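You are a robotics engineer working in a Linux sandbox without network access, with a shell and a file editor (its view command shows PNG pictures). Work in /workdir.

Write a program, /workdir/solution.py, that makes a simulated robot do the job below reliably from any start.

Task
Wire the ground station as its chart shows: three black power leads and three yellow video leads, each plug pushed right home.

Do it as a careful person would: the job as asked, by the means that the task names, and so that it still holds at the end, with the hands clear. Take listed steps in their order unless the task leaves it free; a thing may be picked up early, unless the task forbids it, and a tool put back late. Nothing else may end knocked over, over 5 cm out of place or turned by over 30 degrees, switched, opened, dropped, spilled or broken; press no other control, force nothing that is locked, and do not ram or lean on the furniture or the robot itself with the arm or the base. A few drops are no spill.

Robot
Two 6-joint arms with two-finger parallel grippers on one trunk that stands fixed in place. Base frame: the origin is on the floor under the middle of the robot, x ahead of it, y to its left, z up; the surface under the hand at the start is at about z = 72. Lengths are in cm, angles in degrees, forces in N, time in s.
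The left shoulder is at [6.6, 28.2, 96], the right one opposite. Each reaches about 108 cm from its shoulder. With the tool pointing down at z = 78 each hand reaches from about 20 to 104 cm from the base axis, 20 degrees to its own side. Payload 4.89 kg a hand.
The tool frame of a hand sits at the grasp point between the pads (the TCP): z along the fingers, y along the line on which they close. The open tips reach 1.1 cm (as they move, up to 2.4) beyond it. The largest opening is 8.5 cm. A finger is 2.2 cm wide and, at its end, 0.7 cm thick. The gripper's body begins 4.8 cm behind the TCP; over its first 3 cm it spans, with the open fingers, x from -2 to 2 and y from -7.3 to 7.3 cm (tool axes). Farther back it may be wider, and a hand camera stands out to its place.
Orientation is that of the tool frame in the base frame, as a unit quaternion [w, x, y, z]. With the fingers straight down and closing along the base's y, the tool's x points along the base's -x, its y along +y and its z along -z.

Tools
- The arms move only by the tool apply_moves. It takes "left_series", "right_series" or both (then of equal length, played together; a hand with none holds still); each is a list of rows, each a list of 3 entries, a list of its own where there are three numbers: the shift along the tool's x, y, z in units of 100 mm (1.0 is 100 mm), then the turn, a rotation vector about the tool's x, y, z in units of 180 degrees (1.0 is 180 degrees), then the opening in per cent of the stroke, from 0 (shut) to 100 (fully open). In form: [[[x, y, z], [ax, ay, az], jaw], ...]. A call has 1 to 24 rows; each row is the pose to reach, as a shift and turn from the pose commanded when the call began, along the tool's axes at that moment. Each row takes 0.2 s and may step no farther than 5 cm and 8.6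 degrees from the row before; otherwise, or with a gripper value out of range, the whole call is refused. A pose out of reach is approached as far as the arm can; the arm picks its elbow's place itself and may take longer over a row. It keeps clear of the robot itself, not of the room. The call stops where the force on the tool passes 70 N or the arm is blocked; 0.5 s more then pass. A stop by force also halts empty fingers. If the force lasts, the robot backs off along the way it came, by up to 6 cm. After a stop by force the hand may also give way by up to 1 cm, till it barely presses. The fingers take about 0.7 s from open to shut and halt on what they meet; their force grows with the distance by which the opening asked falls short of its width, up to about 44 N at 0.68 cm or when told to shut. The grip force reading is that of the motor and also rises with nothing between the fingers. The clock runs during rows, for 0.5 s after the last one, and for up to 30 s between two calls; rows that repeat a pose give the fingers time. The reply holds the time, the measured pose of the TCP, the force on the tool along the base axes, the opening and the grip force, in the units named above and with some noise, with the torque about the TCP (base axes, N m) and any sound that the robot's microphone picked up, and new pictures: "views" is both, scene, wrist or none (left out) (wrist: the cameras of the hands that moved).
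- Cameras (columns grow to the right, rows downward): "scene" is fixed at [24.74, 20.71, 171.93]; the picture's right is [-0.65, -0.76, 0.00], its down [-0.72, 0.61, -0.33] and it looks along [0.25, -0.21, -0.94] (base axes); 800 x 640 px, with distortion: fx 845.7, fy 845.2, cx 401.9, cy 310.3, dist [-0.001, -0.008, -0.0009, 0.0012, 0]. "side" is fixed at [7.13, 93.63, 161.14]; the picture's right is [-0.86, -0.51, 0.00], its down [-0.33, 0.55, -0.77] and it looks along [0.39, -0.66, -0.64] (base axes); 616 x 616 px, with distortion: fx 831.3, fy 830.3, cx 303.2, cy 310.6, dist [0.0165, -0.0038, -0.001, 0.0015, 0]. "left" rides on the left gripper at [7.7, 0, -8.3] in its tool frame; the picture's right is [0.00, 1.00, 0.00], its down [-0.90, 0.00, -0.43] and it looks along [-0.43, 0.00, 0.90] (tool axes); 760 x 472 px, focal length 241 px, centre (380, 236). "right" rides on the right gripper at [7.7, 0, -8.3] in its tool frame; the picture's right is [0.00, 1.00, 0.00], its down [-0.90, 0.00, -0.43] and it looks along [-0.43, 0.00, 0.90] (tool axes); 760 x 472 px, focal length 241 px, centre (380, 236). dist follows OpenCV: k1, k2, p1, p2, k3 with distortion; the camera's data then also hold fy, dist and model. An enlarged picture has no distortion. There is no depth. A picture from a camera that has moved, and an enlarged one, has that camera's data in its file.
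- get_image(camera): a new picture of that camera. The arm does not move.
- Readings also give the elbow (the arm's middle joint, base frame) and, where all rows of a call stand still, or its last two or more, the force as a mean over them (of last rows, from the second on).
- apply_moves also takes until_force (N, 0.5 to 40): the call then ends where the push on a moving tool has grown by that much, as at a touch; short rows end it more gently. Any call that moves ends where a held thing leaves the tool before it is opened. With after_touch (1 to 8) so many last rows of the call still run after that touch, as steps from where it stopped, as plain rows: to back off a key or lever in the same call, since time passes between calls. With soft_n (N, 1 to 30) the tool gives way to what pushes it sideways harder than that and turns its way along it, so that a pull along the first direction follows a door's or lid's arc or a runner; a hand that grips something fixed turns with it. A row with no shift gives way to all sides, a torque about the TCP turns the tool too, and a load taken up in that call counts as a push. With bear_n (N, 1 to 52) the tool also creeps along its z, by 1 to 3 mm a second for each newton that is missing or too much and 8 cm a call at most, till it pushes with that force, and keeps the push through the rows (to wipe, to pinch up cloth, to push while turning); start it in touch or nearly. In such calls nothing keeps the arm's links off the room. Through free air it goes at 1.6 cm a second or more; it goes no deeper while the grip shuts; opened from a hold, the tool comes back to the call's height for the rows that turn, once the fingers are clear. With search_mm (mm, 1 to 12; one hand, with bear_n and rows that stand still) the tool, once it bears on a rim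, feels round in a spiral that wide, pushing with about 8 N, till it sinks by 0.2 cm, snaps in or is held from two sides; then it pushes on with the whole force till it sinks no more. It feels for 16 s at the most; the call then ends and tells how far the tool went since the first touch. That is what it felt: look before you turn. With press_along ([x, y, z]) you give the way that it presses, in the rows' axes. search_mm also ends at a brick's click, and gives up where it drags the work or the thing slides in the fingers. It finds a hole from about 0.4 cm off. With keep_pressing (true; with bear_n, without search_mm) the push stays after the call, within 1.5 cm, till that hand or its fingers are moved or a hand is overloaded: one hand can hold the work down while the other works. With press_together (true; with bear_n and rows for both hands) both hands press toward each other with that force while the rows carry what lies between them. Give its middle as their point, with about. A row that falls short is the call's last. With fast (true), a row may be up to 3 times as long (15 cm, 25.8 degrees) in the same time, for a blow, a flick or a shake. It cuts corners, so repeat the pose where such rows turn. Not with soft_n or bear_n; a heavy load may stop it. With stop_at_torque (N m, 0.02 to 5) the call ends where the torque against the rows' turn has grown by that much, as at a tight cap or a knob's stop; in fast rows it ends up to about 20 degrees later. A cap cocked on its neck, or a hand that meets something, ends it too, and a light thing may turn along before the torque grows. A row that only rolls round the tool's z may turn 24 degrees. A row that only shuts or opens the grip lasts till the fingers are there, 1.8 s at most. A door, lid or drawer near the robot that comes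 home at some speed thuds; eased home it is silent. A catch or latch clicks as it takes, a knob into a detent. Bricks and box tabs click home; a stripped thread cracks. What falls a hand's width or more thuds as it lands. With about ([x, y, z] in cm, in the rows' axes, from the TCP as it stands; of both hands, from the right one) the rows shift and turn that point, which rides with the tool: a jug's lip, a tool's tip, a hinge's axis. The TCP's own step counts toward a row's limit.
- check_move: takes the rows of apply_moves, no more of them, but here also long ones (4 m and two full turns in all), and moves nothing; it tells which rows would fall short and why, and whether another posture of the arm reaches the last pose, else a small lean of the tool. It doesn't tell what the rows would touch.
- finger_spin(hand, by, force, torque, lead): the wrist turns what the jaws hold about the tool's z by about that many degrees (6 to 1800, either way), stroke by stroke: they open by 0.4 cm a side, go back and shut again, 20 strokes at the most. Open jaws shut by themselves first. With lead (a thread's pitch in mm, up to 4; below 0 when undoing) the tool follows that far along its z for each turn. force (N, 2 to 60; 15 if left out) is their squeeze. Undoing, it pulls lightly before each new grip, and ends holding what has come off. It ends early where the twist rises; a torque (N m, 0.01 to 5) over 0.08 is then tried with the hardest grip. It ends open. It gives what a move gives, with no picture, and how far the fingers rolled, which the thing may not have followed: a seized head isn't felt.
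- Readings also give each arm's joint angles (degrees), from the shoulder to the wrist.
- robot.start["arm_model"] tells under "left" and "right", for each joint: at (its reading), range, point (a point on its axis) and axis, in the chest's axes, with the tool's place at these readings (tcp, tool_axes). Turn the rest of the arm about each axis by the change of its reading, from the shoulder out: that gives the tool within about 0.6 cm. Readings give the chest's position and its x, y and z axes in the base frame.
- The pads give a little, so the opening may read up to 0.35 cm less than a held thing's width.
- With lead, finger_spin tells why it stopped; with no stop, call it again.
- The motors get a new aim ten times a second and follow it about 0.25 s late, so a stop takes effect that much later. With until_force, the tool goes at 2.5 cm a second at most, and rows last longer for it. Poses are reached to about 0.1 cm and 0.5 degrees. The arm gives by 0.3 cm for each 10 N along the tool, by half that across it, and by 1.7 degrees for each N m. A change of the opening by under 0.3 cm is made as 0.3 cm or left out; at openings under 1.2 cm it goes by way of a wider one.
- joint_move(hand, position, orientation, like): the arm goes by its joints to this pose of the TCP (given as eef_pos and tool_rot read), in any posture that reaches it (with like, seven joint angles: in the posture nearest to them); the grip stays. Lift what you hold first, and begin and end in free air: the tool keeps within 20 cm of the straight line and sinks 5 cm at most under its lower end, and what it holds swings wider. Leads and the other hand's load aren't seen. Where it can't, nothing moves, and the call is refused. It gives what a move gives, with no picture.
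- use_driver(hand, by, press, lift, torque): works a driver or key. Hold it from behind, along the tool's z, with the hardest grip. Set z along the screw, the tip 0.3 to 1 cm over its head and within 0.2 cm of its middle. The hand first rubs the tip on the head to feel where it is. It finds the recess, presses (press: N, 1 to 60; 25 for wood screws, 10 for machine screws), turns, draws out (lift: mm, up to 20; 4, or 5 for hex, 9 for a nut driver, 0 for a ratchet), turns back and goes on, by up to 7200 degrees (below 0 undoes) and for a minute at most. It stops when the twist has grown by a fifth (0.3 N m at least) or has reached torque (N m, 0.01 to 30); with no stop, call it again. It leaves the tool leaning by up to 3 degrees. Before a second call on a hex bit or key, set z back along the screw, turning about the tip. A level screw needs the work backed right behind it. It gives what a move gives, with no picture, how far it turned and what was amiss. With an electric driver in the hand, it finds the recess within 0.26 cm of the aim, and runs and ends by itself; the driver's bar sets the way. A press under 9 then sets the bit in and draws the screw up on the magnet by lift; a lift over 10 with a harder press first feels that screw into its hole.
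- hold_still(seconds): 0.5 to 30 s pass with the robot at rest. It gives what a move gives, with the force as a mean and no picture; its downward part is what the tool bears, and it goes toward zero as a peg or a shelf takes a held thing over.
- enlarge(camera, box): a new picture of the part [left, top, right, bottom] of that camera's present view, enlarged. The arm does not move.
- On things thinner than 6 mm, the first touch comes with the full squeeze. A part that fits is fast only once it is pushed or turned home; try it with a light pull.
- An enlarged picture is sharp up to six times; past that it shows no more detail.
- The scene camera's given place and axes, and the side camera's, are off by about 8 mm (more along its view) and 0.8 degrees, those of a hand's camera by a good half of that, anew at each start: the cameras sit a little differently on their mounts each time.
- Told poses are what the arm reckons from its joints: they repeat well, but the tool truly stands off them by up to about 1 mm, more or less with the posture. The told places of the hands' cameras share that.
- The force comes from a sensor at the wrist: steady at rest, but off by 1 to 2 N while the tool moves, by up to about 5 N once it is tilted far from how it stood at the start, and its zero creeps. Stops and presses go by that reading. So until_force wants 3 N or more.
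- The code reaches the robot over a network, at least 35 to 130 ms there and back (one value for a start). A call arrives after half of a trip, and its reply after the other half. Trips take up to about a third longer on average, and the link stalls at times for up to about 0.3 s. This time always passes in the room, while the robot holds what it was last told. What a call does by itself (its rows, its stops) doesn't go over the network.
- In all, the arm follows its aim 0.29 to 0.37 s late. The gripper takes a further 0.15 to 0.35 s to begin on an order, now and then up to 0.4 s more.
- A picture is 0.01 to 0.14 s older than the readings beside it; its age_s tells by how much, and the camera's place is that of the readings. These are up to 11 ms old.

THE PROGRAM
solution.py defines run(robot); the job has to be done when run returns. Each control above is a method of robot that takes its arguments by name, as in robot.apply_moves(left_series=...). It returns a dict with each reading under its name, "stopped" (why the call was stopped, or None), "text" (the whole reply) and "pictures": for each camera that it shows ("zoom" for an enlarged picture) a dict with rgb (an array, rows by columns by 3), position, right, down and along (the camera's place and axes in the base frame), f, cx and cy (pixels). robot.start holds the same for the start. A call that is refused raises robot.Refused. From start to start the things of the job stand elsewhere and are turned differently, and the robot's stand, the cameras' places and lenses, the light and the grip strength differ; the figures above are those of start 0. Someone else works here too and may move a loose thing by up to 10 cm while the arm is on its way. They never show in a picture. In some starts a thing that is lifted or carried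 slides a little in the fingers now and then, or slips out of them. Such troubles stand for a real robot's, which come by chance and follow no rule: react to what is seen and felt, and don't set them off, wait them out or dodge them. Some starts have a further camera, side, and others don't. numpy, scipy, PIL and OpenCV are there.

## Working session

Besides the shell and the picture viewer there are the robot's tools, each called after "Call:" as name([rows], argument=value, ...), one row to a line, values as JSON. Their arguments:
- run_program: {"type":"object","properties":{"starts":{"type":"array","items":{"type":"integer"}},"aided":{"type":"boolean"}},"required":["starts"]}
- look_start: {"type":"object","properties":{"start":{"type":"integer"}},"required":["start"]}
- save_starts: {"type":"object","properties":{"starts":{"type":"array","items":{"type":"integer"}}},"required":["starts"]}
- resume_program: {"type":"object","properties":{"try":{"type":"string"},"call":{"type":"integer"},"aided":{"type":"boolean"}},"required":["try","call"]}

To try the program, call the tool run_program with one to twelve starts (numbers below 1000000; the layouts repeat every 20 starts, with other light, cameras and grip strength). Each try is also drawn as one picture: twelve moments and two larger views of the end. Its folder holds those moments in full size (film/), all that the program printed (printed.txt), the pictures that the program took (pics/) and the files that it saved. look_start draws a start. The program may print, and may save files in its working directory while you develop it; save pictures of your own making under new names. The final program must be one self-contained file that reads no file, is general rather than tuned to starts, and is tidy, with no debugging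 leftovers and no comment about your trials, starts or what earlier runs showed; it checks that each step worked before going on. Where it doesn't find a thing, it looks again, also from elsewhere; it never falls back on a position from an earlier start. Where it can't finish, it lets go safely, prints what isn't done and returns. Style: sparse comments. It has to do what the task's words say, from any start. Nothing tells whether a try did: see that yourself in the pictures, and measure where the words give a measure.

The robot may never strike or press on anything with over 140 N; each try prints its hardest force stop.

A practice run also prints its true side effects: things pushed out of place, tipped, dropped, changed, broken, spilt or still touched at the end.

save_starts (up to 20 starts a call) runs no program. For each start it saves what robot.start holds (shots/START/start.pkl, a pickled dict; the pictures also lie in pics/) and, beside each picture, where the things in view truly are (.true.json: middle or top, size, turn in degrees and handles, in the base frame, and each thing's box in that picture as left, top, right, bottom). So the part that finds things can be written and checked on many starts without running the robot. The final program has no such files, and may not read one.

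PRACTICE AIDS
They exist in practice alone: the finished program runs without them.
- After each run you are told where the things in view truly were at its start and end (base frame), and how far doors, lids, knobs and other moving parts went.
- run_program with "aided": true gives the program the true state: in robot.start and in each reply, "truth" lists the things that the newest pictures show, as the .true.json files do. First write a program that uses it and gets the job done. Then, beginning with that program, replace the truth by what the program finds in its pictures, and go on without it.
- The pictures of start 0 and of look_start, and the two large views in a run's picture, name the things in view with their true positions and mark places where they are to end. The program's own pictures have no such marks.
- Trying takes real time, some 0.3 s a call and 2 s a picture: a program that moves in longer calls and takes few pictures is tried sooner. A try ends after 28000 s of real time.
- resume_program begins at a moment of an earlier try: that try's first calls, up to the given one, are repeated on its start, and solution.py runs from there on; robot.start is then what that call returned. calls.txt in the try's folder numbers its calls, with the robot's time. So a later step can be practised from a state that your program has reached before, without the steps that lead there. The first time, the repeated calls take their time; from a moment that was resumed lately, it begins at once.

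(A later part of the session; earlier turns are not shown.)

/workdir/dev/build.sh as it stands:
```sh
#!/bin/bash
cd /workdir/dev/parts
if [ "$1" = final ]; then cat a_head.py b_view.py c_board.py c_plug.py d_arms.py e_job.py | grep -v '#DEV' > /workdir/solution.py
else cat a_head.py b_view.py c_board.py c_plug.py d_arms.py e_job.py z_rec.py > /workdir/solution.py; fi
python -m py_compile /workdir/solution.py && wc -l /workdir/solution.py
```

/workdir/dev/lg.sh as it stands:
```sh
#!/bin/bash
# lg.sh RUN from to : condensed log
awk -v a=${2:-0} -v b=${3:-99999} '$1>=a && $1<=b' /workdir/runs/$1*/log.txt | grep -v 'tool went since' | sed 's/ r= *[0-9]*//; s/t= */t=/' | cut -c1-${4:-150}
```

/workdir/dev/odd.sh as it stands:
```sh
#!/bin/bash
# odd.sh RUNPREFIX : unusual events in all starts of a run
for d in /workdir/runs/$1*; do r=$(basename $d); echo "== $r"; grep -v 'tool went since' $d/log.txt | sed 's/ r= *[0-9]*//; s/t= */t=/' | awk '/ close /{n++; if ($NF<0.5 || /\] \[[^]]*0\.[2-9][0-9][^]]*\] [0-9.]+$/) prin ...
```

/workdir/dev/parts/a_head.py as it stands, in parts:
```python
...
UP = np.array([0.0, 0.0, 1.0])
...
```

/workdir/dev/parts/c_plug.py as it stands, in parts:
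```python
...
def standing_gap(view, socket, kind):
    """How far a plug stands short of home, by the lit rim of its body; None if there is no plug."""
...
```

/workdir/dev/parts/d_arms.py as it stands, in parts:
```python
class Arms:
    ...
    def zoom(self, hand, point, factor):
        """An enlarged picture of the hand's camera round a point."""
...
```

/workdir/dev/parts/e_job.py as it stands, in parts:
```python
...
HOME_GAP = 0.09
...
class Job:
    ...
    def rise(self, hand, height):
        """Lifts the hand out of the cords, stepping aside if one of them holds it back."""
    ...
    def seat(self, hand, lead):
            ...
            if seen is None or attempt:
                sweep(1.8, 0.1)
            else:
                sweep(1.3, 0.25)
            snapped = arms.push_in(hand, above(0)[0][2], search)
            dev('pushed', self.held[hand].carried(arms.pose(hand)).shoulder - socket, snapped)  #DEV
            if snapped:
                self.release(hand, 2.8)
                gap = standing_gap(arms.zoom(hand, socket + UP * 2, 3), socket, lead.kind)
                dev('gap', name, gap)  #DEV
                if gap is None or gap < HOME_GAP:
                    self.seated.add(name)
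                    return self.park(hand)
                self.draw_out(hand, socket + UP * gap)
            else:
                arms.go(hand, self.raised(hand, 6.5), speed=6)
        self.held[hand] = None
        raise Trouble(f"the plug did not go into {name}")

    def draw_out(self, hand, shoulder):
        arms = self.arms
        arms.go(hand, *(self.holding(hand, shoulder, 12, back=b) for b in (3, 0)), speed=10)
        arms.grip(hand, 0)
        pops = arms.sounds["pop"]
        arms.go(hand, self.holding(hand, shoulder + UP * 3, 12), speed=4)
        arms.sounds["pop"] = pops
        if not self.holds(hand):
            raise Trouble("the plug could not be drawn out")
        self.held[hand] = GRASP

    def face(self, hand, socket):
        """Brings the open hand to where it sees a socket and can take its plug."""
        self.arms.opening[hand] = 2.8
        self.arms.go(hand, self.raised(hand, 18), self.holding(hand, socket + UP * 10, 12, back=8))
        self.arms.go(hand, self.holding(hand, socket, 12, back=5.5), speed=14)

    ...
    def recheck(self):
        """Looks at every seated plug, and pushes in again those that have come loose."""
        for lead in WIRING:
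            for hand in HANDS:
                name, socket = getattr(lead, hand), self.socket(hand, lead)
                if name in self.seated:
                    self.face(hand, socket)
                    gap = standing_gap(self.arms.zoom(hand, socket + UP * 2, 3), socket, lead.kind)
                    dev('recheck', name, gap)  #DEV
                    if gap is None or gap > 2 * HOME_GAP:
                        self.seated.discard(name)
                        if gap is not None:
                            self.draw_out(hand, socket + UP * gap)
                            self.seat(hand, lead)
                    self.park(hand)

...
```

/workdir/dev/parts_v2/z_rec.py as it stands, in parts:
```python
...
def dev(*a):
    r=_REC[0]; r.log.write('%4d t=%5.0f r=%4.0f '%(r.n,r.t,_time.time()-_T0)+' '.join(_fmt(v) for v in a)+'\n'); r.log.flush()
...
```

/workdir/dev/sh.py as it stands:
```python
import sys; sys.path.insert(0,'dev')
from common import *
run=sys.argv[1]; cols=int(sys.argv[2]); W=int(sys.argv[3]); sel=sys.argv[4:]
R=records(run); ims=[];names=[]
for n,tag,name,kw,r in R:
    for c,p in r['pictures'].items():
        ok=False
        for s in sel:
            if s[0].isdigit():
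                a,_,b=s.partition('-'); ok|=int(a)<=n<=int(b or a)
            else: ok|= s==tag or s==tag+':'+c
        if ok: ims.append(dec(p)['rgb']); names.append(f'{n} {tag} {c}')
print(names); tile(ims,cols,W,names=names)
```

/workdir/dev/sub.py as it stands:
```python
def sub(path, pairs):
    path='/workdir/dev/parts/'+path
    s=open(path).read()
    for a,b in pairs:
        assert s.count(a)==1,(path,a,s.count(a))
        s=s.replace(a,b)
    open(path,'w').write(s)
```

```bash
cd /workdir; python dev/sh.py 021_start39 2 700 65 75; cp dev/m0.png dev/m1.png; python dev/sh.py 022_start20 2 700 66 75; python -c "
import cv2,numpy as np
cv2.imwrite('dev/m0.png',np.vstack([cv2.imread('dev/m1.png'),cv2.imread('dev/m0.png')]))"; cat dev/eg2.py
```

```text
['65 seat zoom', '75 seat zoom']
['66 seat zoom', '75 seat zoom']
import sys,glob; sys.path.insert(0,'dev')
from common import *
exec(''.join(open('dev/parts/'+f).read() for f in('a_head.py','b_view.py','c_board.py','c_plug.py')))
P=[];E=[]
for d in sorted(glob.glob('runs/01[35]*')):
    run=d[5:]; R=records(run); cal=[r[3] for r in R if r[2]=='note:cal'][-1]
    for n,tag,name,kw,r in R:
        if name=='apply_moves': last=r
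        if tag in('seat','recheck') and name=='enlarge':
            h=kw['camera']
            if last[h+'_gripper_width']<2: continue
            B=Frame(*cal['boards'][h]); v=View(dec(r['pictures']['zoom']),cal['mount'][h])
            tcp=np.array(last[h+'_eef_pos']); w,x,y,z=last[h+'_tool_rot']; A=Rotation.from_quat([x,y,z,w]).as_matrix()
            p=tcp+A@[0.75,0,8.7]
            nm=min(SOCKETS,key=lambda k:np.linalg.norm(B.at(*SOCKETS[k])-p)); s=B.at(*SOCKETS[nm])
            ring=ring_map(v,B,*SOCKETS[nm],0.2,0.04).max()
            sc=Sight(v,'power' if nm.endswith(' V') else 'video').score(s+UP*0.05,-UP)[0]
            if tag=='recheck':
                T=[t for t in true_things(r) if 'plug' in t['name'] and np.linalg.norm(np.array(t['centre'])[:2]-s[:2])<0.5 and t['tilt']<20]
                if not T: print(run,n,nm,'EMPTY? ring %.2f plug %.2f'%(ring,sc),standing_gap(v,s)); continue
            P.append((ring,sc))
P=np.array(P); print(len(P)); print(np.percentile(P,[0,1,5,50,95,99,100],axis=0).round(2).T)
```

View /workdir/dev/m0.png

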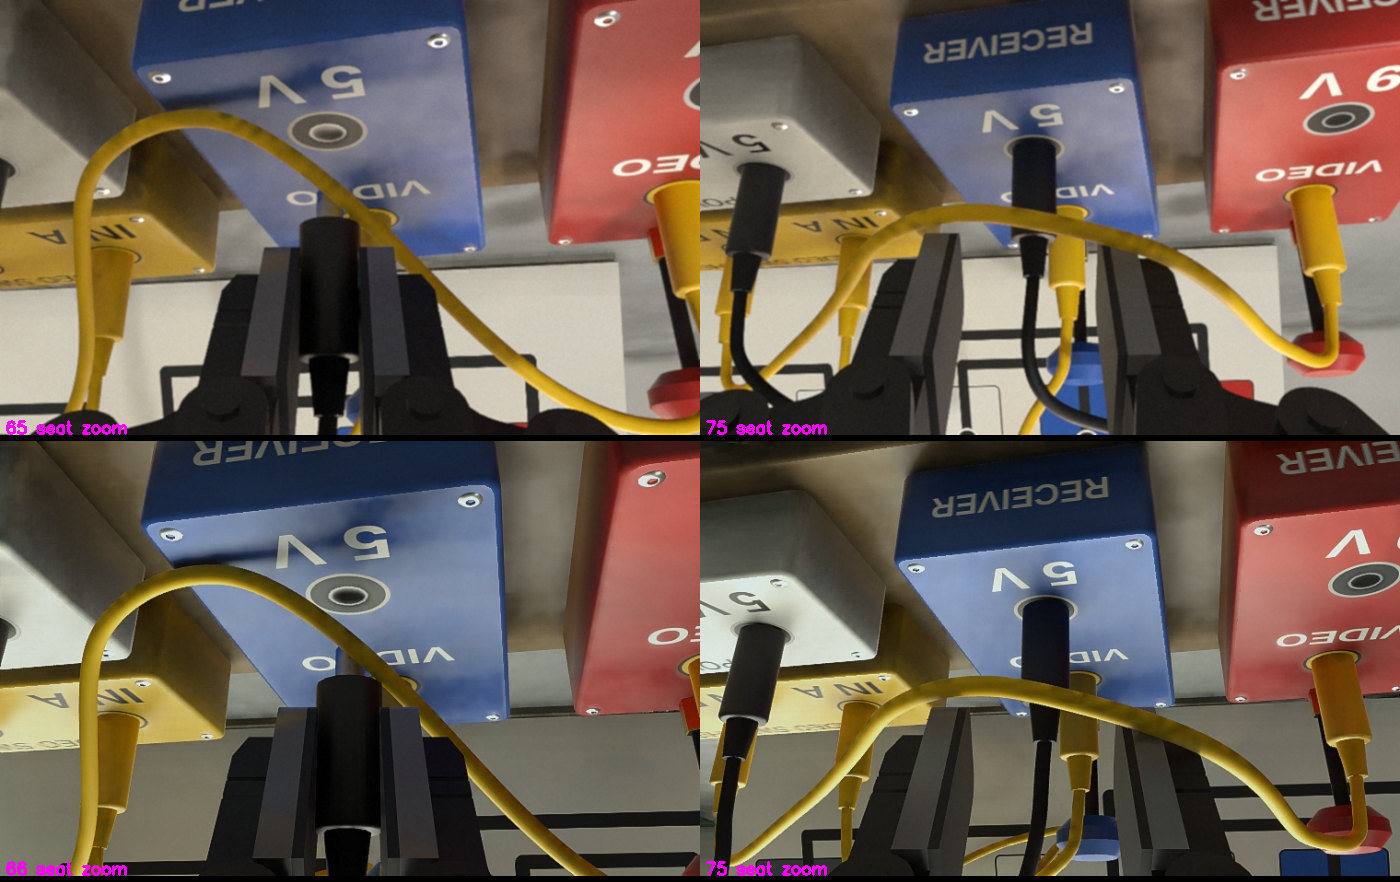

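```bash
cd /workdir; cat > dev/pz.py <<'E'
import sys,re,glob,numpy as np
rows=[]
for d in sorted(glob.glob('runs/'+sys.argv[1]+'*')):
    z=None
    for l in open(d+'/log.txt'):
        m=re.search(r'pushed \[(\S+) (\S+) (\S+)\] (\w+)',l)
        if m: z=[float(m.group(i)) for i in(1,2,3)]
        m=re.search(r' gap (.*) (\S+)$',l.strip())
        if m: rows.append((d[5:],m.group(1),z,float(m.group(2)) if m.group(2)!='None' else 9))
for k,f in(('power',lambda n:n.endswith(' V')),('video',lambda n:not n.endswith(' V'))):
    a=np.array([[*r[2],r[3]] for r in rows if f(r[1]) and r[3]<0.09]); print(k,len(a)); print(np.percentile(a,[0,2,10,50,90,98,100],axis=0).round(2).T)
print([r for r in rows if r[3]>=0.09 or r[3]<-0.12 or r[2][2]>0.04])
E
python dev/pz.py 02
```

```text
power 79
[[-0.04 -0.04  0.    0.08  0.15  0.2   0.27]
 [-0.08 -0.06 -0.04  0.01  0.05  0.09  0.12]
 [-0.56 -0.42 -0.21 -0.08 -0.03  0.01  0.02]
 [-0.28 -0.13 -0.08 -0.04  0.    0.02  0.04]]
video 72
[[-0.11 -0.09 -0.02  0.09  0.16  0.2   0.36]
 [-0.1  -0.08 -0.03  0.01  0.06  0.08  0.14]
 [-0.57 -0.29 -0.19 -0.08 -0.02  0.03  0.04]
 [-0.12 -0.1  -0.1  -0.06  0.    0.01  0.02]]
[('020_start20', 'blue 5 V', [0.16, -0.07, 0.1], 0.28), ('020_start39', 'blue 5 V', [0.1, -0.07, 0.08], 0.28), ('020_start39', 'blue 5 V', [0.09, -0.02, -0.01], 0.26), ('021_start39', 'blue 5 V', [0.04, 0.01, -0.01], -0.14), ('022_start20', 'blue 5 V', [0.07, -0.02, -0.09], -0.28)]
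```

```bash
cd /workdir/dev && python - <<'E'
from sub import sub
sub('e_job.py',[('''                gap = standing_gap(arms.zoom(hand, socket + UP * 2, 3), socket, lead.kind)
                dev('gap', name, gap)  #DEV
''','''                gap = self.inspect(hand, socket, lead.kind)
                dev('gap', name, gap)  #DEV
'''),
('''                    gap = standing_gap(self.arms.zoom(hand, socket + UP * 2, 3), socket, lead.kind)
''','''                    gap = self.inspect(hand, socket, lead.kind)
'''),
('''    def draw_out(self, hand, shoulder):
''','''    def inspect(self, hand, socket, kind):
        """A standing plug's gap; as a cord may be in the way, a doubtful one is measured twice."""
        def measure():
            return standing_gap(self.arms.zoom(hand, socket + UP * 2, 3), socket, kind)

        gap = measure()
        if gap is not None and -0.13 < gap < HOME_GAP:
            return gap
        dev('doubt', gap)  #DEV
        self.rise(hand, 18)
        self.face(hand, socket)
        return measure()

    def draw_out(self, hand, shoulder):
''')])
E
./build.sh; cat fin.py; ls ../runs/020_start14 ../runs/020_start14/film
```

```text
1222 /workdir/solution.py
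import sys; sys.path.insert(0,'dev')
from common import *
exec(''.join(open('dev/parts/'+f).read() for f in('a_head.py','b_view.py')))
ims=[];names=[]
for run in sys.argv[2:]:
    R=records(run); cal=[r[3] for r in R if r[2]=='note:cal'][0]; B=Frame(*cal['boards']['left'])
    S=[(n,r) for n,tag,name,kw,r in R if 'scene' in r['pictures'] and n>0 and tag in('','done')]
    for k in eval(sys.argv[1]):
        if k>=len(S): continue
        n,r=S[k]; v=View(dec(r['pictures']['scene']))
        ims.append(v.warp(B.grid(np.arange(18,-14,-.08),np.arange(32,-30,-.08),1))[0]); names.append(f'{run} {n}')
tile(ims,2,775,400,names=names)
../runs/020_start14:
calls.txt
film
film.png
log.txt
pics
printed.txt
rec.pkl
solution.py

../runs/020_start14/film:
00_0s.png
01_45s.png
02_90s.png
03_129s.png
04_190s.png
05_263s.png
06_411s.png
07_558s.png
08_692s.png
09_817s.png
10_946s.png
11_1005s.png
```

Call:
run_program(starts=[39,20,59,40,28,29,30,31,32,33,35,37], aided=true)

```text
start 39: the program ran to its end; ended at 1127 s after 514 calls; force stops 0; side effects: none; picture: runs/023_start39/film.png
truly, at the start (base frame, cm): power lead middle [44.3, 14.5, 72.2]; power plug middle [45.3, 4.2, 72.6], turned 5.0 degrees; power plug middle [48.6, 5.1, 72.6], turned -5.0 degrees; power lead middle [51.6, 21.4, 72.3]; power plug middle [52.9, 11.1, 72.6], turned -99.0 degrees; power plug middle [56.2, 12.1, 72.6], turned 8.0 degrees; power lead middle [58.2, 12.1, 72.2]; power plug middle [56.8, 1.6, 72.6], turned -149.0 degrees; power plug middle [60.0, 2.8, 72.6], turned -19.0 degrees; video lead middle [44.7, -20.0, 72.3]; video plug middle [45.2, -9.4, 72.6], turned -60.0 degrees; video plug middle [48.5, -10.1, 72.6], turned -159.0 degrees; video lead middle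 [55.5, -19.0, 72.3]; video plug middle [52.9, -8.7, 72.6], turned -68.0 degrees; video plug middle [56.3, -8.4, 72.6], turned -101.0 degrees; video lead middle [61.5, -16.0, 72.3]
truly, at the end (base frame, cm): power lead middle [76.1, -12.1, 82.3]; power plug middle [70.5, -5.3, 76.9], turned -72.0 degrees; power plug middle [70.9, -20.0, 76.8], turned 128.0 degrees; power lead middle [74.5, 7.6, 85.4]; power plug middle [70.5, 4.3, 76.9], turned 126.0 degrees; power plug middle [70.7, 12.5, 76.9], turned -72.0 degrees; power lead middle [72.4, 10.5, 85.0]; power plug middle [70.4, -0.5, 76.8], turned 155.0 degrees; power plug middle [70.6, 20.5, 76.8], turned -128.0 degrees; video lead middle [71.3, 7.2, 79.8]; video plug middle [75.6, 12.5, 76.6], turned 81.0 degrees; video plug middle [76.7, 4.3, 76.6], turned -102.0 degrees; video lead middle [72.2, 9.7, 80.3]; video plug middle [75.6, 20.5, 76.6], turned 100.0 degrees; video plug middle [76.7, -0.5, 76.6], turned -116.0 degrees; video lead middle [70.0, -6.6, 79.1]

start 20: the program ran to its end; ended at 1087 s after 502 calls; force stops 0; side effects: none; picture: runs/023_start20/film.png
truly, at the start (base frame, cm): power lead middle [39.0, 26.1, 72.3]; power plug middle [36.0, 16.2, 72.6], turned -159.0 degrees; power plug middle [39.1, 15.6, 72.6], turned -118.0 degrees; power lead middle [43.0, 12.2, 72.3]; power plug middle [43.3, 1.8, 72.6], turned -128.0 degrees; power plug middle [46.7, 2.5, 72.6], turned -30.0 degrees; power lead middle [54.3, 15.9, 72.2]; power plug middle [51.5, 6.2, 72.6], turned -103.0 degrees; power plug middle [54.8, 5.3, 72.6], turned -38.0 degrees; video lead middle [37.5, -11.2, 72.3]; video plug middle [35.3, -0.8, 72.6], turned -31.0 degrees; video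 plug middle [38.7, -0.6, 72.6], turned -143.0 degrees; video lead middle [43.7, -15.7, 72.3]; video plug middle [43.4, -5.1, 72.6], turned -42.0 degrees; video plug middle [46.8, -5.5, 72.6], turned -154.0 degrees; video lead middle [53.3, -12.7, 72.2]
truly, at the end (base frame, cm): power lead middle [61.0, 7.5, 86.7]; power plug middle [60.4, 4.3, 76.8], turned 106.0 degrees; power plug middle [60.6, 12.5, 76.8], turned -82.0 degrees; power lead middle [56.9, 10.1, 80.4]; power plug middle [60.4, -0.5, 76.8], turned 82.0 degrees; power plug middle [60.6, 20.5, 76.8], turned -66.0 degrees; power lead middle [57.3, -12.6, 84.5]; power plug middle [60.8, -20.0, 76.8], turned 99.0 degrees; power plug middle [60.4, -5.3, 76.8], turned -59.0 degrees; video lead middle [67.0, 8.6, 86.7]; video plug middle [65.6, 12.5, 76.6], turned 68.0 degrees; video plug middle [66.7, 4.3, 76.6], turned -86.0 degrees; video lead middle [60.0, -6.6, 79.0]; video plug middle [66.7, -5.3, 76.6], turned 99.0 degrees; video plug middle [60.8, -14.0, 76.6], turned -117.0 degrees; video lead middle [62.5, 10.2, 79.8]

start 59: the program ran to its end; ended at 1109 s after 503 calls; force stops 0; side effects: none; picture: runs/023_start59/film.png
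truly, at the start (base frame, cm): power lead middle [44.3, 14.5, 72.2]; power plug middle [45.3, 4.2, 72.6], turned 5.0 degrees; power plug middle [48.6, 5.1, 72.6], turned -5.0 degrees; power lead middle [51.6, 21.4, 72.3]; power plug middle [52.9, 11.1, 72.6], turned -99.0 degrees; power plug middle [56.2, 12.1, 72.6], turned 8.0 degrees; power lead middle [58.2, 12.1, 72.2]; power plug middle [56.8, 1.6, 72.6], turned -149.0 degrees; power plug middle [60.0, 2.8, 72.6], turned -19.0 degrees; video lead middle [44.7, -20.0, 72.3]; video plug middle [45.2, -9.4, 72.6], turned -60.0 degrees; video plug middle [48.5, -10.1, 72.6], turned -159.0 degrees; video lead middle [55.5, -19.0, 72.3]; video plug middle [52.9, -8.7, 72.6], turned -68.0 degrees; video plug middle [56.3, -8.4, 72.6], turned -101.0 degrees; video lead middle [61.5, -16.0, 72.3]
truly, at the end (base frame, cm): power lead middle [76.2, 9.3, 80.9]; power plug middle [70.6, 12.5, 76.8], turned -71.0 degrees; power plug middle [70.4, 4.3, 76.8], turned 124.0 degrees; power lead middle [71.3, 10.1, 85.2]; power plug middle [70.4, -0.5, 76.8], turned 130.0 degrees; power plug middle [70.6, 20.5, 76.8], turned -81.0 degrees; power lead middle [74.8, -11.3, 84.3]; power plug middle [70.8, -20.0, 76.8], turned 145.0 degrees; power plug middle [70.4, -5.3, 76.8], turned -126.0 degrees; video lead middle [73.5, -9.4, 86.7]; video plug middle [76.7, -5.3, 76.6], turned 72.0 degrees; video plug middle [70.8, -14.0, 76.6], turned -93.0 degrees; video lead middle [71.4, 7.1, 79.3]; video plug middle [75.6, 12.5, 76.6], turned 98.0 degrees; video plug middle [76.7, 4.3, 76.6], turned -117.0 degrees; video lead middle [72.3, 9.7, 79.8]

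start 40: the program ran to its end; ended at 1097 s after 498 calls; force stops 0; side effects: none; picture: runs/023_start40/film.png
truly, at the start (base frame, cm): power lead middle [39.0, 26.1, 72.3]; power plug middle [36.0, 16.2, 72.6], turned -159.0 degrees; power plug middle [39.1, 15.6, 72.6], turned -118.0 degrees; power lead middle [43.0, 12.2, 72.3]; power plug middle [43.3, 1.8, 72.6], turned -128.0 degrees; power plug middle [46.7, 2.5, 72.6], turned -30.0 degrees; power lead middle [54.3, 15.9, 72.2]; power plug middle [51.5, 6.2, 72.6], turned -103.0 degrees; power plug middle [54.8, 5.3, 72.6], turned -38.0 degrees; video lead middle [37.5, -11.2, 72.3]; video plug middle [35.3, -0.8, 72.6], turned -31.0 degrees; video plug middle [38.7, -0.6, 72.6], turned -143.0 degrees; video lead middle [43.7, -15.7, 72.3]; video plug middle [43.4, -5.1, 72.6], turned -42.0 degrees; video plug middle [46.8, -5.5, 72.6], turned -154.0 degrees; video lead middle [53.3, -12.7, 72.2]
truly, at the end (base frame, cm): power lead middle [61.2, 7.5, 86.7]; power plug middle [60.4, 4.3, 76.8], turned 108.0 degrees; power plug middle [60.6, 12.5, 76.8], turned -88.0 degrees; power lead middle [56.8, 10.1, 80.2]; power plug middle [60.4, -0.5, 76.8], turned 87.0 degrees; power plug middle [60.6, 20.5, 76.8], turned -67.0 degrees; power lead middle [56.6, -12.6, 83.3]; power plug middle [60.8, -20.0, 76.8], turned 95.0 degrees; power plug middle [60.4, -5.3, 76.8], turned -58.0 degrees; video lead middle [62.0, -7.6, 85.8]; video plug middle [66.7, -5.3, 76.6], turned 77.0 degrees; video plug middle [60.8, -14.0, 76.6], turned -95.0 degrees; video lead middle [70.2, 9.7, 79.8]; video plug middle [66.7, -0.5, 76.6], turned -109.0 degrees; video plug middle [65.6, 20.5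, 76.6], turned 54.0 degrees; video lead middle [61.3, 7.0, 80.3]

start 28: the program ran to its end; ended at 1155 s after 512 calls; force stops 0; side effects: none; picture: runs/023_start28/film.png
truly, at the start (base frame, cm): power lead middle [49.3, 26.2, 72.3]; power plug middle [45.8, 16.4, 72.6], turned -97.0 degrees; power plug middle [49.1, 15.8, 72.6], turned -103.0 degrees; power lead middle [55.9, 17.5, 72.3]; power plug middle [52.2, 7.8, 72.6], turned -98.0 degrees; power plug middle [55.6, 7.1, 72.6], turned -104.0 degrees; power lead middle [63.6, 17.4, 72.3]; power plug middle [61.6, 7.2, 72.6], turned -88.0 degrees; power plug middle [65.0, 7.1, 72.6], turned -94.0 degrees; video lead middle [51.1, -14.2, 72.3]; video plug middle [46.0, -4.5, 72.6], turned -157.0 degrees; video plug middle [49.4, -4.1, 72.6], turned -160.0 degrees; video lead middle [56.0, -11.0, 72.3]; video plug middle [54.0, -0.6, 72.6], turned -4.0 degrees; video plug middle [57.3, -0.4, 72.6], turned -159.0 degrees; video lead middle [63.9, -12.2, 72.2]
truly, at the end (base frame, cm): power lead middle [74.9, 15.3, 81.5]; power plug middle [70.6, 25.5, 76.8], turned -65.0 degrees; power plug middle [70.5, 4.5, 76.8], turned 127.0 degrees; power lead middle [70.8, -7.7, 86.3]; power plug middle [70.8, -15.0, 76.8], turned 114.0 degrees; power plug middle [70.4, -0.3, 76.8], turned -90.0 degrees; power lead middle [69.4, 12.6, 86.6]; power plug middle [70.4, 9.3, 76.8], turned 93.0 degrees; power plug middle [70.6, 17.5, 76.8], turned -73.0 degrees; video lead middle [72.7, -2.8, 86.0]; video plug middle [76.7, -0.3, 76.6], turned 87.0 degrees; video plug middle [70.8, -9.0, 76.6], turned -95.0 degrees; video lead middle [71.3, 12.1, 79.3]; video plug middle [75.6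, 17.5, 76.6], turned 92.0 degrees; video plug middle [76.7, 9.3, 76.6], turned -113.0 degrees; video lead middle [72.4, 14.8, 80.2]

start 29: the program ran to its end; ended at 1082 s after 511 calls; force stops 0; side effects: none; picture: runs/023_start29/film.png
truly, at the start (base frame, cm): power lead middle [36.7, 15.2, 72.3]; power plug middle [34.9, 4.9, 72.6], turned -87.0 degrees; power plug middle [38.3, 4.9, 72.6], turned -93.0 degrees; power lead middle [46.4, 13.8, 72.3]; power plug middle [42.6, 4.1, 72.6], turned -99.0 degrees; power plug middle [45.9, 3.4, 72.6], turned -105.0 degrees; power lead middle [54.0, 14.2, 72.3]; power plug middle [52.4, 3.9, 72.6], turned -136.0 degrees; power plug middle [55.8, 3.9, 72.6], turned -2.0 degrees; video lead middle [39.6, -21.9, 72.3]; video plug middle [35.5, -12.1, 72.6], turned -58.0 degrees; video plug middle [38.8, -11.3, 72.6], turned -128.0 degrees; video lead middle [42.0, -13.3, 72.2]; video plug middle [39.6, -2.7, 72.6], turned -15.0 degrees; video plug middle [43.0, -3.0, 72.6], turned -168.0 degrees; video lead middle [54.1, -19.0, 72.2]
truly, at the end (base frame, cm): power lead middle [61.8, 7.3, 86.6]; power plug middle [60.4, 4.3, 76.8], turned 115.0 degrees; power plug middle [60.6, 12.5, 76.8], turned -89.0 degrees; power lead middle [59.4, 10.0, 85.0]; power plug middle [60.4, -0.5, 76.8], turned 107.0 degrees; power plug middle [60.6, 20.5, 76.8], turned -82.0 degrees; power lead middle [56.5, -12.5, 83.4]; power plug middle [60.8, -20.0, 76.8], turned 93.0 degrees; power plug middle [60.4, -5.3, 76.8], turned -71.0 degrees; video lead middle [61.2, 7.3, 79.5]; video plug middle [65.6, 12.5, 76.6], turned 82.0 degrees; video plug middle [66.7, 4.3, 76.6], turned -99.0 degrees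; video lead middle [63.3, -9.0, 86.7]; video plug middle [66.7, -5.3, 76.6], turned 66.0 degrees; video plug middle [60.8, -14.0, 76.6], turned -69.0 degrees; video lead middle [62.3, 9.8, 80.3]

start 30: the program ran to its end; ended at 1201 s after 582 calls; force stops 0; side effects: none; picture: runs/023_start30/film.png
truly, at the start (base frame, cm): power lead middle [42.1, 21.5, 72.3]; power plug middle [41.3, 11.1, 72.6], turned -82.0 degrees; power plug middle [44.7, 11.4, 72.6], turned -87.0 degrees; power lead middle [52.6, 24.9, 72.3]; power plug middle [49.2, 15.0, 72.6], turned 180.0 degrees; power plug middle [52.6, 14.5, 72.6], turned -22.0 degrees; power lead middle [56.2, 13.4, 72.2]; power plug middle [57.0, 2.9, 72.6], turned -142.0 degrees; power plug middle [60.1, 4.2, 72.6], turned -41.0 degrees; video lead middle [52.4, -6.5, 72.6]; video plug middle [47.7, 2.8, 72.6], turned -47.0 degrees; video plug middle [50.9, 3.9, 72.6], turned -134.0 degrees; video lead middle [45.2, -14.7, 72.3]; video plug middle [47.5, -4.3, 72.6], turned -101.0 degrees; video plug middle [50.7, -5.6, 72.6], turned -36.0 degrees; video lead middle [58.4, -17.3, 72.2]
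truly, at the end (base frame, cm): power lead middle [69.6, 10.3, 82.6]; power plug middle [65.6, 20.5, 76.8], turned -69.0 degrees; power plug middle [65.4, -0.5, 76.8], turned 129.0 degrees; power lead middle [61.0, -12.6, 82.1]; power plug middle [65.8, -20.0, 76.8], turned 84.0 degrees; power plug middle [65.4, -5.3, 76.8], turned -63.0 degrees; power lead middle [71.3, 8.0, 82.3]; power plug middle [65.4, 4.3, 76.8], turned 97.0 degrees; power plug middle [65.6, 12.5, 76.8], turned -90.0 degrees; video lead middle [66.0, 6.7, 78.6]; video plug middle [70.6, 12.5, 76.6], turned 74.0 degrees; video plug middle [71.7, 4.3, 76.6], turned -99.0 degrees; video lead middle [66.1, 10.3, 79.4]; video plug middle [70.6, 20.5, 76.6], turned 92.0 degrees; video plug middle [71.7, -0.4, 76.6], turned -115.0 degrees; video lead middle [65.0, -6.6, 79.0]
advance: the plug did not go into blue VIDEO

start 31: the program ran to its end; ended at 2202 s after 850 calls; force stops 0; side effects: none; picture: runs/023_start31/film.png
truly, at the start (base frame, cm): power lead middle [32.7, 21.5, 72.3]; power plug middle [30.4, 11.3, 72.6], turned -90.0 degrees; power plug middle [33.8, 11.2, 72.6], turned -96.0 degrees; power lead middle [40.0, 13.9, 72.4]; power plug middle [35.3, 4.6, 72.6], turned 168.0 degrees; power plug middle [38.5, 3.7, 72.6], turned 156.0 degrees; power lead middle [43.1, 12.9, 72.3]; power plug middle [44.3, 2.6, 72.6], turned 11.0 degrees; power plug middle [47.4, 3.4, 72.6], turned 12.0 degrees; video lead middle [28.2, -22.0, 72.2]; video plug middle [31.7, -12.0, 72.6], turned 152.0 degrees; video plug middle [34.7, -13.6, 72.6], turned 149.0 degrees; video lead middle [35.2, -14.9, 72.3]; video plug middle [34.1, -4.3, 72.6], turned -98.0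 degrees; video plug middle [37.5, -4.5, 72.6], turned -95.0 degrees; video lead middle [49.6, -23.5, 72.2]
truly, at the end (base frame, cm): power lead middle [61.2, 9.2, 81.2]; power plug middle [55.6, 12.5, 76.8], turned -64.0 degrees; power plug middle [55.4, 4.3, 76.8], turned 120.0 degrees; power lead middle [52.9, -12.8, 77.6]; power plug middle [55.4, -5.3, 76.8], turned 118.0 degrees; power plug middle [55.8, -20.0, 76.8], turned 176.0 degrees; power lead middle [54.3, 10.0, 85.0]; power plug middle [55.4, -0.5, 76.8], turned 108.0 degrees; power plug middle [55.7, 20.5, 76.8], turned -89.0 degrees; video lead middle [57.9, 9.7, 79.3]; video plug middle [60.6, 20.5, 76.6], turned 117.0 degrees; video plug middle [61.7, -0.5, 76.6], turned -139.0 degrees; video lead middle [63.4, -12.6, 82.5]; video plug middle [55.8, -14.0, 76.6], turned -109.0 degrees; video plug middle [61.7, -5.3, 76.6], turned 53.0 degrees; video lead middle [57.3, 7.9, 78.6]
advance: the plug is not where it was seen
advance: the plug is not where it was seen
advance: the plug is not where it was seen
advance: the plug is not where it was seen
advance: the plug is not where it was seen
advance: the plug is not where it was seen
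advance: the plug is not where it was seen
advance: the plug is not where it was seen
advance: the plug is not where it was seen
advance: the plug is not where it was seen
advance: the plug is not where it was seen
advance: the plug is not where it was seen
advance: the plug is not where it was seen
advance: the plug is not where it was seen
advance: the plug is not where it was seen
advance: the plug is not where it was seen
advance: the fingers did not close on one plug

start 32: the program ran to its end; ended at 1152 s after 521 calls; force stops 0; side effects: none; picture: runs/023_start32/film.png
truly, at the start (base frame, cm): power lead middle [36.9, 25.6, 72.0]; power plug middle [40.9, 16.0, 72.6], turned 32.0 degrees; power plug middle [43.8, 17.8, 72.6], turned 32.0 degrees; power lead middle [46.4, 19.8, 72.2]; power plug middle [45.3, 9.2, 72.6], turned -141.0 degrees; power plug middle [48.6, 10.0, 72.6], turned -102.0 degrees; power lead middle [59.2, 26.9, 72.2]; power plug middle [54.9, 18.2, 72.6], turned -175.0 degrees; power plug middle [57.7, 16.4, 72.6], turned -41.0 degrees; video lead middle [43.3, -14.9, 72.3]; video plug middle [39.8, -4.8, 72.6], turned -24.0 degrees; video plug middle [43.2, -4.3, 72.6], turned -136.0 degrees; video lead middle [50.4, -1.2, 72.3]; video plug middle [53.3, 9.0, 72.6], turned -59.0 degrees; video plug middle [56.4, 7.5, 72.6], turned -171.0 degrees; video lead middle [55.8, -16.6, 72.3]
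truly, at the end (base frame, cm): power lead middle [61.0, 13.3, 78.7]; power plug middle [65.4, 9.3, 76.8], turned 56.0 degrees; power plug middle [65.6, 17.5, 76.8], turned -42.0 degrees; power lead middle [64.8, 15.1, 85.1]; power plug middle [65.4, 4.5, 76.8], turned 111.0 degrees; power plug middle [65.7, 25.5, 76.8], turned -93.0 degrees; power lead middle [63.3, -7.8, 78.8]; power plug middle [65.8, -15.0, 76.8], turned 6.0 degrees; power plug middle [65.4, -0.3, 76.8], turned -41.0 degrees; video lead middle [69.8, 14.8, 84.9]; video plug middle [70.6, 25.5, 76.6], turned 71.0 degrees; video plug middle [71.7, 4.5, 76.6], turned -87.0 degrees; video lead middle [66.2, 11.9, 79.8]; video plug middle [70.6, 17.5, 76.6], turned 89.0 degrees; video plug middle [71.7, 9.3, 76.6], turned -107.0 degrees; video lead middle [64.9, -1.6, 78.9]

start 33: the program ran to its end; ended at 1070 s after 503 calls; force stops 0; side effects: none; picture: runs/023_start33/film.png
truly, at the start (base frame, cm): power lead middle [52.6, 34.8, 72.3]; power plug middle [47.8, 25.6, 72.6], turned -87.0 degrees; power plug middle [51.1, 24.5, 72.6], turned -96.0 degrees; power lead middle [46.8, 22.7, 72.6]; power plug middle [48.7, 12.5, 72.6], turned 15.0 degrees; power plug middle [51.8, 13.8, 72.6], turned 19.0 degrees; power lead middle [58.9, 21.8, 72.3]; power plug middle [60.8, 11.6, 72.6], turned -67.0 degrees; power plug middle [64.0, 12.8, 72.6], turned -72.0 degrees; video lead middle [48.0, -8.2, 72.3]; video plug middle [45.2, 2.0, 72.6], turned -28.0 degrees; video plug middle [48.6, 2.4, 72.6], turned -140.0 degrees; video lead middle [54.5, -5.3, 72.3]; video plug middle [53.5, 5.3, 72.6], turned -38.0 degrees; video plug middle [56.9, 5.0, 72.6], turned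 -150.0 degrees; video lead middle [63.5, -5.3, 72.3]
truly, at the end (base frame, cm): power lead middle [75.0, 20.2, 81.4]; power plug middle [70.6, 30.5, 76.8], turned -63.0 degrees; power plug middle [70.5, 9.5, 76.9], turned 124.0 degrees; power lead middle [66.3, 18.4, 77.8]; power plug middle [70.4, 14.3, 76.8], turned 61.0 degrees; power plug middle [70.6, 22.5, 76.8], turned -37.0 degrees; power lead middle [66.0, -2.5, 80.2]; power plug middle [70.8, -10.0, 76.8], turned 76.0 degrees; power plug middle [70.4, 4.7, 76.8], turned -62.0 degrees; video lead middle [71.1, 17.3, 79.2]; video plug middle [75.6, 22.5, 76.6], turned 72.0 degrees; video plug middle [76.7, 14.3, 76.6], turned -89.0 degrees; video lead middle [72.2, 19.7, 80.0]; video plug middle [75.6, 30.5, 76.6], turned 103.0 degrees; video plug middle [76.7, 9.5, 76.6], turned -119.0 degrees; video lead middle [70.0, 3.4, 79.1]

start 35: the program ran to its end; ended at 1178 s after 540 calls; force stops 0; side effects: none; picture: runs/023_start35/film.png
truly, at the start (base frame, cm): power lead middle [39.5, 15.2, 72.3]; power plug middle [41.0, 4.8, 72.6], turned 7.0 degrees; power plug middle [42.3, 5.6, 72.6], turned -61.0 degrees; power lead middle [54.3, 24.4, 72.3]; power plug middle [49.9, 15.0, 72.6], turned -131.0 degrees; power plug middle [53.2, 14.0, 72.6], turned -91.0 degrees; power lead middle [47.6, 11.1, 72.3]; power plug middle [50.5, 1.2, 72.6], turned -145.0 degrees; power plug middle [53.6, 2.5, 72.6], turned -27.0 degrees; video lead middle [38.2, -18.4, 72.2]; video plug middle [41.2, -8.2, 72.6], turned 154.0 degrees; video plug middle [44.2, -9.7, 72.6], turned 155.0 degrees; video lead middle [50.6, -17.1, 72.3]; video plug middle [48.8, -6.6, 72.6], turned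 -34.0 degrees; video plug middle [52.2, -6.6, 72.6], turned -146.0 degrees; video lead middle [58.7, -23.3, 72.3]
truly, at the end (base frame, cm): power lead middle [61.6, -12.6, 78.5]; power plug middle [65.8, -20.0, 76.8], turned 72.0 degrees; power plug middle [65.4, -5.3, 76.8], turned -54.0 degrees; power lead middle [62.6, 10.0, 83.2]; power plug middle [65.4, -0.5, 76.8], turned 90.0 degrees; power plug middle [65.7, 20.5, 76.8], turned -65.0 degrees; power lead middle [71.2, 9.4, 80.8]; power plug middle [65.6, 12.5, 76.8], turned -75.0 degrees; power plug middle [65.4, 4.3, 76.8], turned 131.0 degrees; video lead middle [66.3, 7.1, 79.3]; video plug middle [70.6, 12.5, 76.6], turned 97.0 degrees; video plug middle [71.7, 4.3, 76.6], turned -112.0 degrees; video lead middle [73.5, -12.6, 82.5]; video plug middle [65.8, -14.0, 76.6], turned -108.0 degrees; video plug middle [71.7, -5.3, 76.6], turned 53.0 degrees; video lead middle [67.2, 9.7, 79.8]
advance: the fingers did not close on one plug

start 37: the program ran to its end; ended at 2309 s after 982 calls; force stops 0; side effects: none; picture: runs/023_start37/film.png
truly, at the start (base frame, cm): power lead middle [41.3, 35.8, 72.3]; power plug middle [41.8, 25.4, 72.6], turned -75.0 degrees; power plug middle [45.1, 26.1, 72.6], turned -81.0 degrees; power lead middle [47.5, 35.2, 72.3]; power plug middle [49.3, 24.9, 72.6], turned -81.0 degrees; power plug middle [52.5, 26.1, 72.6], turned -73.0 degrees; power lead middle [58.6, 27.3, 72.2]; power plug middle [55.0, 17.7, 72.6], turned -52.0 degrees; power plug middle [58.3, 16.8, 72.6], turned -69.0 degrees; video lead middle [47.5, 2.8, 72.3]; video plug middle [42.7, 12.2, 72.6], turned -11.0 degrees; video plug middle [46.0, 13.3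, 72.6], turned 0.0 degrees; video lead middle [54.8, -3.5, 72.3]; video plug middle [47.7, 4.3, 72.6], turned 133.0 degrees; video plug middle [50.6, 6.2, 72.6], turned -6.0 degrees; video lead middle [59.0, -4.5, 72.7]
truly, at the end (base frame, cm): power lead middle [62.3, 17.9, 77.2]; power plug middle [65.4, 14.3, 76.8], turned -122.0 degrees; power plug middle [65.6, 22.5, 76.8], turned -81.0 degrees; power lead middle [63.1, 19.7, 77.3]; power plug middle [65.4, 9.4, 76.8], turned 92.0 degrees; power plug middle [65.6, 30.5, 76.8], turned -67.0 degrees; power lead middle [61.1, -2.5, 81.7]; power plug middle [65.8, -10.0, 76.8], turned 92.0 degrees; power plug middle [65.4, 4.7, 76.8], turned -59.0 degrees; video lead middle [68.9, 19.9, 80.0]; video plug middle [70.6, 30.5, 76.6], turned 71.0 degrees; video plug middle [71.7, 9.5, 76.6], turned -88.0 degrees; video lead middle [76.7, 17.9, 79.8]; video plug middle [71.7, 14.3, 76.6], turned -106.0 degrees; video plug middle [70.6, 22.5, 76.6], turned 52.0 degrees; video lead middle [65.2, 3.4, 79.1]
advance: the hanging plug could not be taken
advance: the hanging plug could not be taken
advance: the hanging plug could not be taken
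advance: the hanging plug could not be taken
```

```bash
cd /workdir && dev/odd.sh 023 120
```

```text
== 023_start20
 337 t=726 doubt 0.20
close 12 hanging 12
== 023_start28
 319 t=706 socket hub 5 V None
 499 t=1124 grasp right [0.04 -0.12 0.04] 0.43 1.25
close 12 hanging 12
== 023_start29
 329 t=694 grasp left [-0.18 -0.00 -0.30] 0.78 1.25
 496 t=1051 grasp right [0.45 -0.08 0.48] 0.56 1.20
close 12 hanging 12
== 023_start30
 102 t=215 pushed [0.53 -0.03 0.26] False
 105 t=218 grasp left [-0.60 -0.05 -0.62] 0.56 1.23
 106 t=219    [seat] stopped in row 4 (left hand): the force on the tool changed by as much as was asked; the commanded 
 111 t=225 pushed [0.08 -0.07 0.63] False
 114 t=227 grasp left [-0.62 -0.11 -0.64] 0.57 1.23
 115 t=231    [seat] stopped in row 12 (left hand): the force on the tool changed by as much as was asked; the commanded
 120 t=236 pushed [0.04 0.10 0.58] False
 123 t=239 grasp left [-0.62 -0.07 -0.65] 0.55 1.23
 124 t=240    [seat] stopped in row 4 (left hand): the force on the tool changed by as much as was asked; the commanded 
 129 t=246 pushed [-0.02 -0.10 0.54] False
 130 t=247 TROUBLE advance the plug did not go into blue VIDEO
 138 t=270    [draw_out] heard: pop
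close 13 hanging 13
== 023_start31
 253 t=548 socket OUT None
 323 t=710 close slant 44.00 toward 9.37 [0.52] [0.00 -0.01 -0.02] 0.49
 326 t=712 grasp right [0.02 -0.11 0.02] 0.35 1.25
 456 t=1022 TROUBLE advance the plug is not where it was seen
 474 t=1079 TROUBLE advance the plug is not where it was seen
 494 t=1143 TROUBLE advance the plug is not where it was seen
 514 t=1206 TROUBLE advance the plug is not where it was seen
 534 t=1270 TROUBLE advance the plug is not where it was seen
 553 t=1332 TROUBLE advance the plug is not where it was seen
 570 t=1388 TROUBLE advance the plug is not where it was seen
 588 t=1446 TROUBLE advance the plug is not where it was seen
 608 t=1509 TROUBLE advance the plug is not where it was seen
 626 t=1566 TROUBLE advance the plug is not where it was seen
 645 t=1628 TROUBLE advance the plug is not where it was seen
 663 t=1685 TROUBLE advance the plug is not where it was seen
 683 t=1749 TROUBLE advance the plug is not where it was seen
 703 t=1812 TROUBLE advance the plug is not where it was seen
 723 t=1875 TROUBLE advance the plug is not where it was seen
 742 t=1937 TROUBLE advance the plug is not where it was seen
 837 t=2172 grasp right [0.91 -0.07 1.23] 0.10 1.25
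close 13 hanging 14
== 023_start32
 239 t=518 socket OUT None
 320 t=698 socket hub 5 V None
 508 t=1122 grasp right [0.26 -0.17 0.45] 0.70 1.25
close 12 hanging 13
== 023_start33
close 12 hanging 12
== 023_start35
 317 t=684 socket hub 5 V None
 328 t=705 doubt None
 451 t=993    [pinch] stopped in row 6 (right hand): the force on the tool changed by as much as was asked; the commande
 527 t=1148 grasp right [0.11 -0.06 0.13] 0.48 1.25
close 13 hanging 12
== 023_start37
 343 t=747    [rise] stopped in row 13 (left hand): the force on the tool changed by as much as was asked; the commanded
 450 t=998    [pick] heard: pop, pop
 524 t=1164 recheck blue VIDEO -0.08
 532 t=1190 recheck IN A -0.10
 539 t=1214 recheck red VIDEO -0.10
 546 t=1237 recheck IN B -0.06
 554 t=1264 recheck OUT -0.04
 562 t=1290 recheck monitor VIDEO -0.04
 570 t=1312 doubt None
 575 t=1323 recheck blue 5 V None
 583 t=1348 doubt None
 588 t=1358 recheck hub 5 V None
 595 t=1381 doubt -0.14
 600 t=1391 recheck red 9 V -0.10
 607 t=1414 recheck hub 9 V -0.10
 615 t=1441 recheck hub 12 V 0.00
 622 t=1464 recheck monitor 12 V 0.08
 962 t=2259 socket blue 5 V None
 972 t=2282 doubt -0.14
close 14 hanging 40
== 023_start39
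  73 t=155 grasp left [-0.06 0.11 -0.06] 0.57 1.25
close 12 hanging 12
== 023_start40
 310 t=668 socket hub 5 V None
 486 t=1069 grasp right [0.10 0.11 0.11] 0.56 1.22
close 12 hanging 12
== 023_start59
 310 t=678 socket hub 5 V None
 321 t=699 doubt None
 326 t=710 gap hub 5 V None
 333 t=733 grasp left [0.01 0.01 0.01] 0.52 1.23
close 12 hanging 12
```

```bash
cd /workdir && dev/lg.sh 023_start31 415 500 190 | grep -v 'stopped in row [12] '; dev/lg.sh 023_start31 735 850 190 | grep -v 'stopped in row [12] '; python dev/sh.py 023_start31 3 560 436-457
```

```text
 415 t=912 pushed [-0.02 0.02 -0.10] True
 418 t=914 gap hub 9 V -0.04
 425 t=938 grasp left [-0.04 0.05 -0.06] 0.97 1.25
 425 t=938 socket red 9 V [-0.05 -0.01 0.00]
 430 t=950    [seat] heard: snap
 431 t=951 pushed [-0.03 -0.00 -0.02] True
 434 t=954 gap red 9 V 0.02
 438 t=968 LEAD power hub 12 V monitor 12 V
 441 t=977 table ((0.12, 0.52, [-18.93 0.84]))
 445 t=993 table ((0.18, 0.59, [-18.99 0.98]))
 449 t=1005 table ((0.24, 0.53, [-18.64 -0.05]))
 451 t=1009 table ((0.20, 0.58, [-18.60 0.07]))
 454 t=1020 table ((0.40, 0.57, [-18.14 -1.04]))
 456 t=1022 table ((0.32, 0.53, [-17.60 -1.98]), (-0.09, 0.62, [-18.59 1.10]))
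 456 t=1022 TROUBLE advance the plug is not where it was seen
 460 t=1035 table ((-0.12, 0.46, [-20.28 0.53]), (-0.20, 0.48, [-18.75 0.01]))
 464 t=1050 table ((0.00, 0.52, [-19.01 1.01]))
 468 t=1062 table ((0.37, 0.70, [-18.58 1.05]))
 470 t=1066 table ((-0.06, 0.59, [-18.65 0.10]))
 474 t=1079 table ((-0.06, 0.60, [-18.10 -1.02]))
 474 t=1079 TROUBLE advance the plug is not where it was seen
 480 t=1099 table ((-0.11, 0.46, [-20.27 0.54]), (-0.32, 0.54, [-18.76 0.04]))
 484 t=1114 table ((-0.29, 0.50, [-19.00 1.06]))
 488 t=1126 table ((0.14, 0.68, [-18.59 1.05]), (0.10, 0.49, [-20.08 0.61]))
 490 t=1130 table ((-0.03, 0.60, [-18.06 -0.94]))
 494 t=1143 table ((-0.05, 0.60, [-18.10 -1.02]))
 494 t=1143 TROUBLE advance the plug is not where it was seen
 500 t=1162 table ((-0.68, 0.50, [-18.94 0.91]))
 737 t=1922 table ((-2.78, 0.53, [-18.70 0.02]))
 739 t=1926 table ((-1.04, 0.61, [-18.19 -0.75]))
 742 t=1937 table ((-1.48, 0.60, [-18.68 1.07]))
 742 t=1937 TROUBLE advance the plug is not where it was seen
 746 t=1950 LEAD power hub 12 V monitor 12 V
 749 t=1960 table ((-2.86, 0.52, [-18.73 0.06]))
 753 t=1974 table ((-1.45, 0.52, [-19.00 1.05]))
 757 t=1987 table ((-2.12, 0.58, [-18.63 -0.05]))
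 759 t=1990 table ((-1.32, 0.59, [-18.06 -0.82]))
 762 t=2002 table ((-1.30, 0.59, [-18.13 -1.02]))
 766 t=2009 pinched right [-18.13 -1.02 -2.80] 0.20
 768 t=2012 TROUBLE advance the fingers did not close on one plug
 772 t=2025 table ((0.50, 0.86, [-19.82 2.05]), (0.26, 0.54, [-14.72 3.61]))
 776 t=2040 table ((0.78, 0.73, [-14.71 3.69]))
 779 t=2051 table ((0.65, 0.66, [-19.78 2.13]), (0.55, 0.64, [-14.68 3.68]))
 783 t=2057 pinched left [-14.79 3.76 -2.85] 1.19
 795 t=2088 hanging right [-13.93 1.18 3.50] [-0.02 0.00 -1.00] (0.90, 0.75, 0.54)
 797 t=2091 close slant 36.54 toward 0.54 [0.50] [-0.04 -0.01 -0.05] 0.52
 800 t=2094 grasp right [0.01 -0.08 0.01] 0.91 1.25
 811 t=2115 hanging left [-17.38 1.16 4.26] [-0.10 0.04 -0.99] (0.71, 0.93, 0.91)
 813 t=2118 close slant 40.55 toward 4.55 [0.82] [0.00 -0.00 0.01] 0.81
 816 t=2120 grasp left [0.01 0.00 0.01] 1.00 1.25
 822 t=2134 grasp left [0.03 0.05 0.04] 0.99 1.25
 822 t=2134 socket hub 12 V [-0.03 -0.02 0.00]
 826 t=2145    [seat] heard: snap
 827 t=2146 pushed [0.09 -0.04 -0.13] True
 830 t=2149 gap hub 12 V -0.02
 837 t=2172 grasp right [0.91 -0.07 1.23] 0.10 1.25
 837 t=2172 socket monitor 12 V [0.11 -0.00 0.00]
 842 t=2184    [seat] heard: snap
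 843 t=2185 pushed [0.04 -0.02 -0.14] True
 846 t=2188 gap monitor 12 V -0.06
['438 wire scene', '441 choose_plug zoom', '445 choose_plug zoom', '449 choose_plug zoom', '451 choose_plug zoom', '454 look_closer zoom', '456 look_closer zoom']
```

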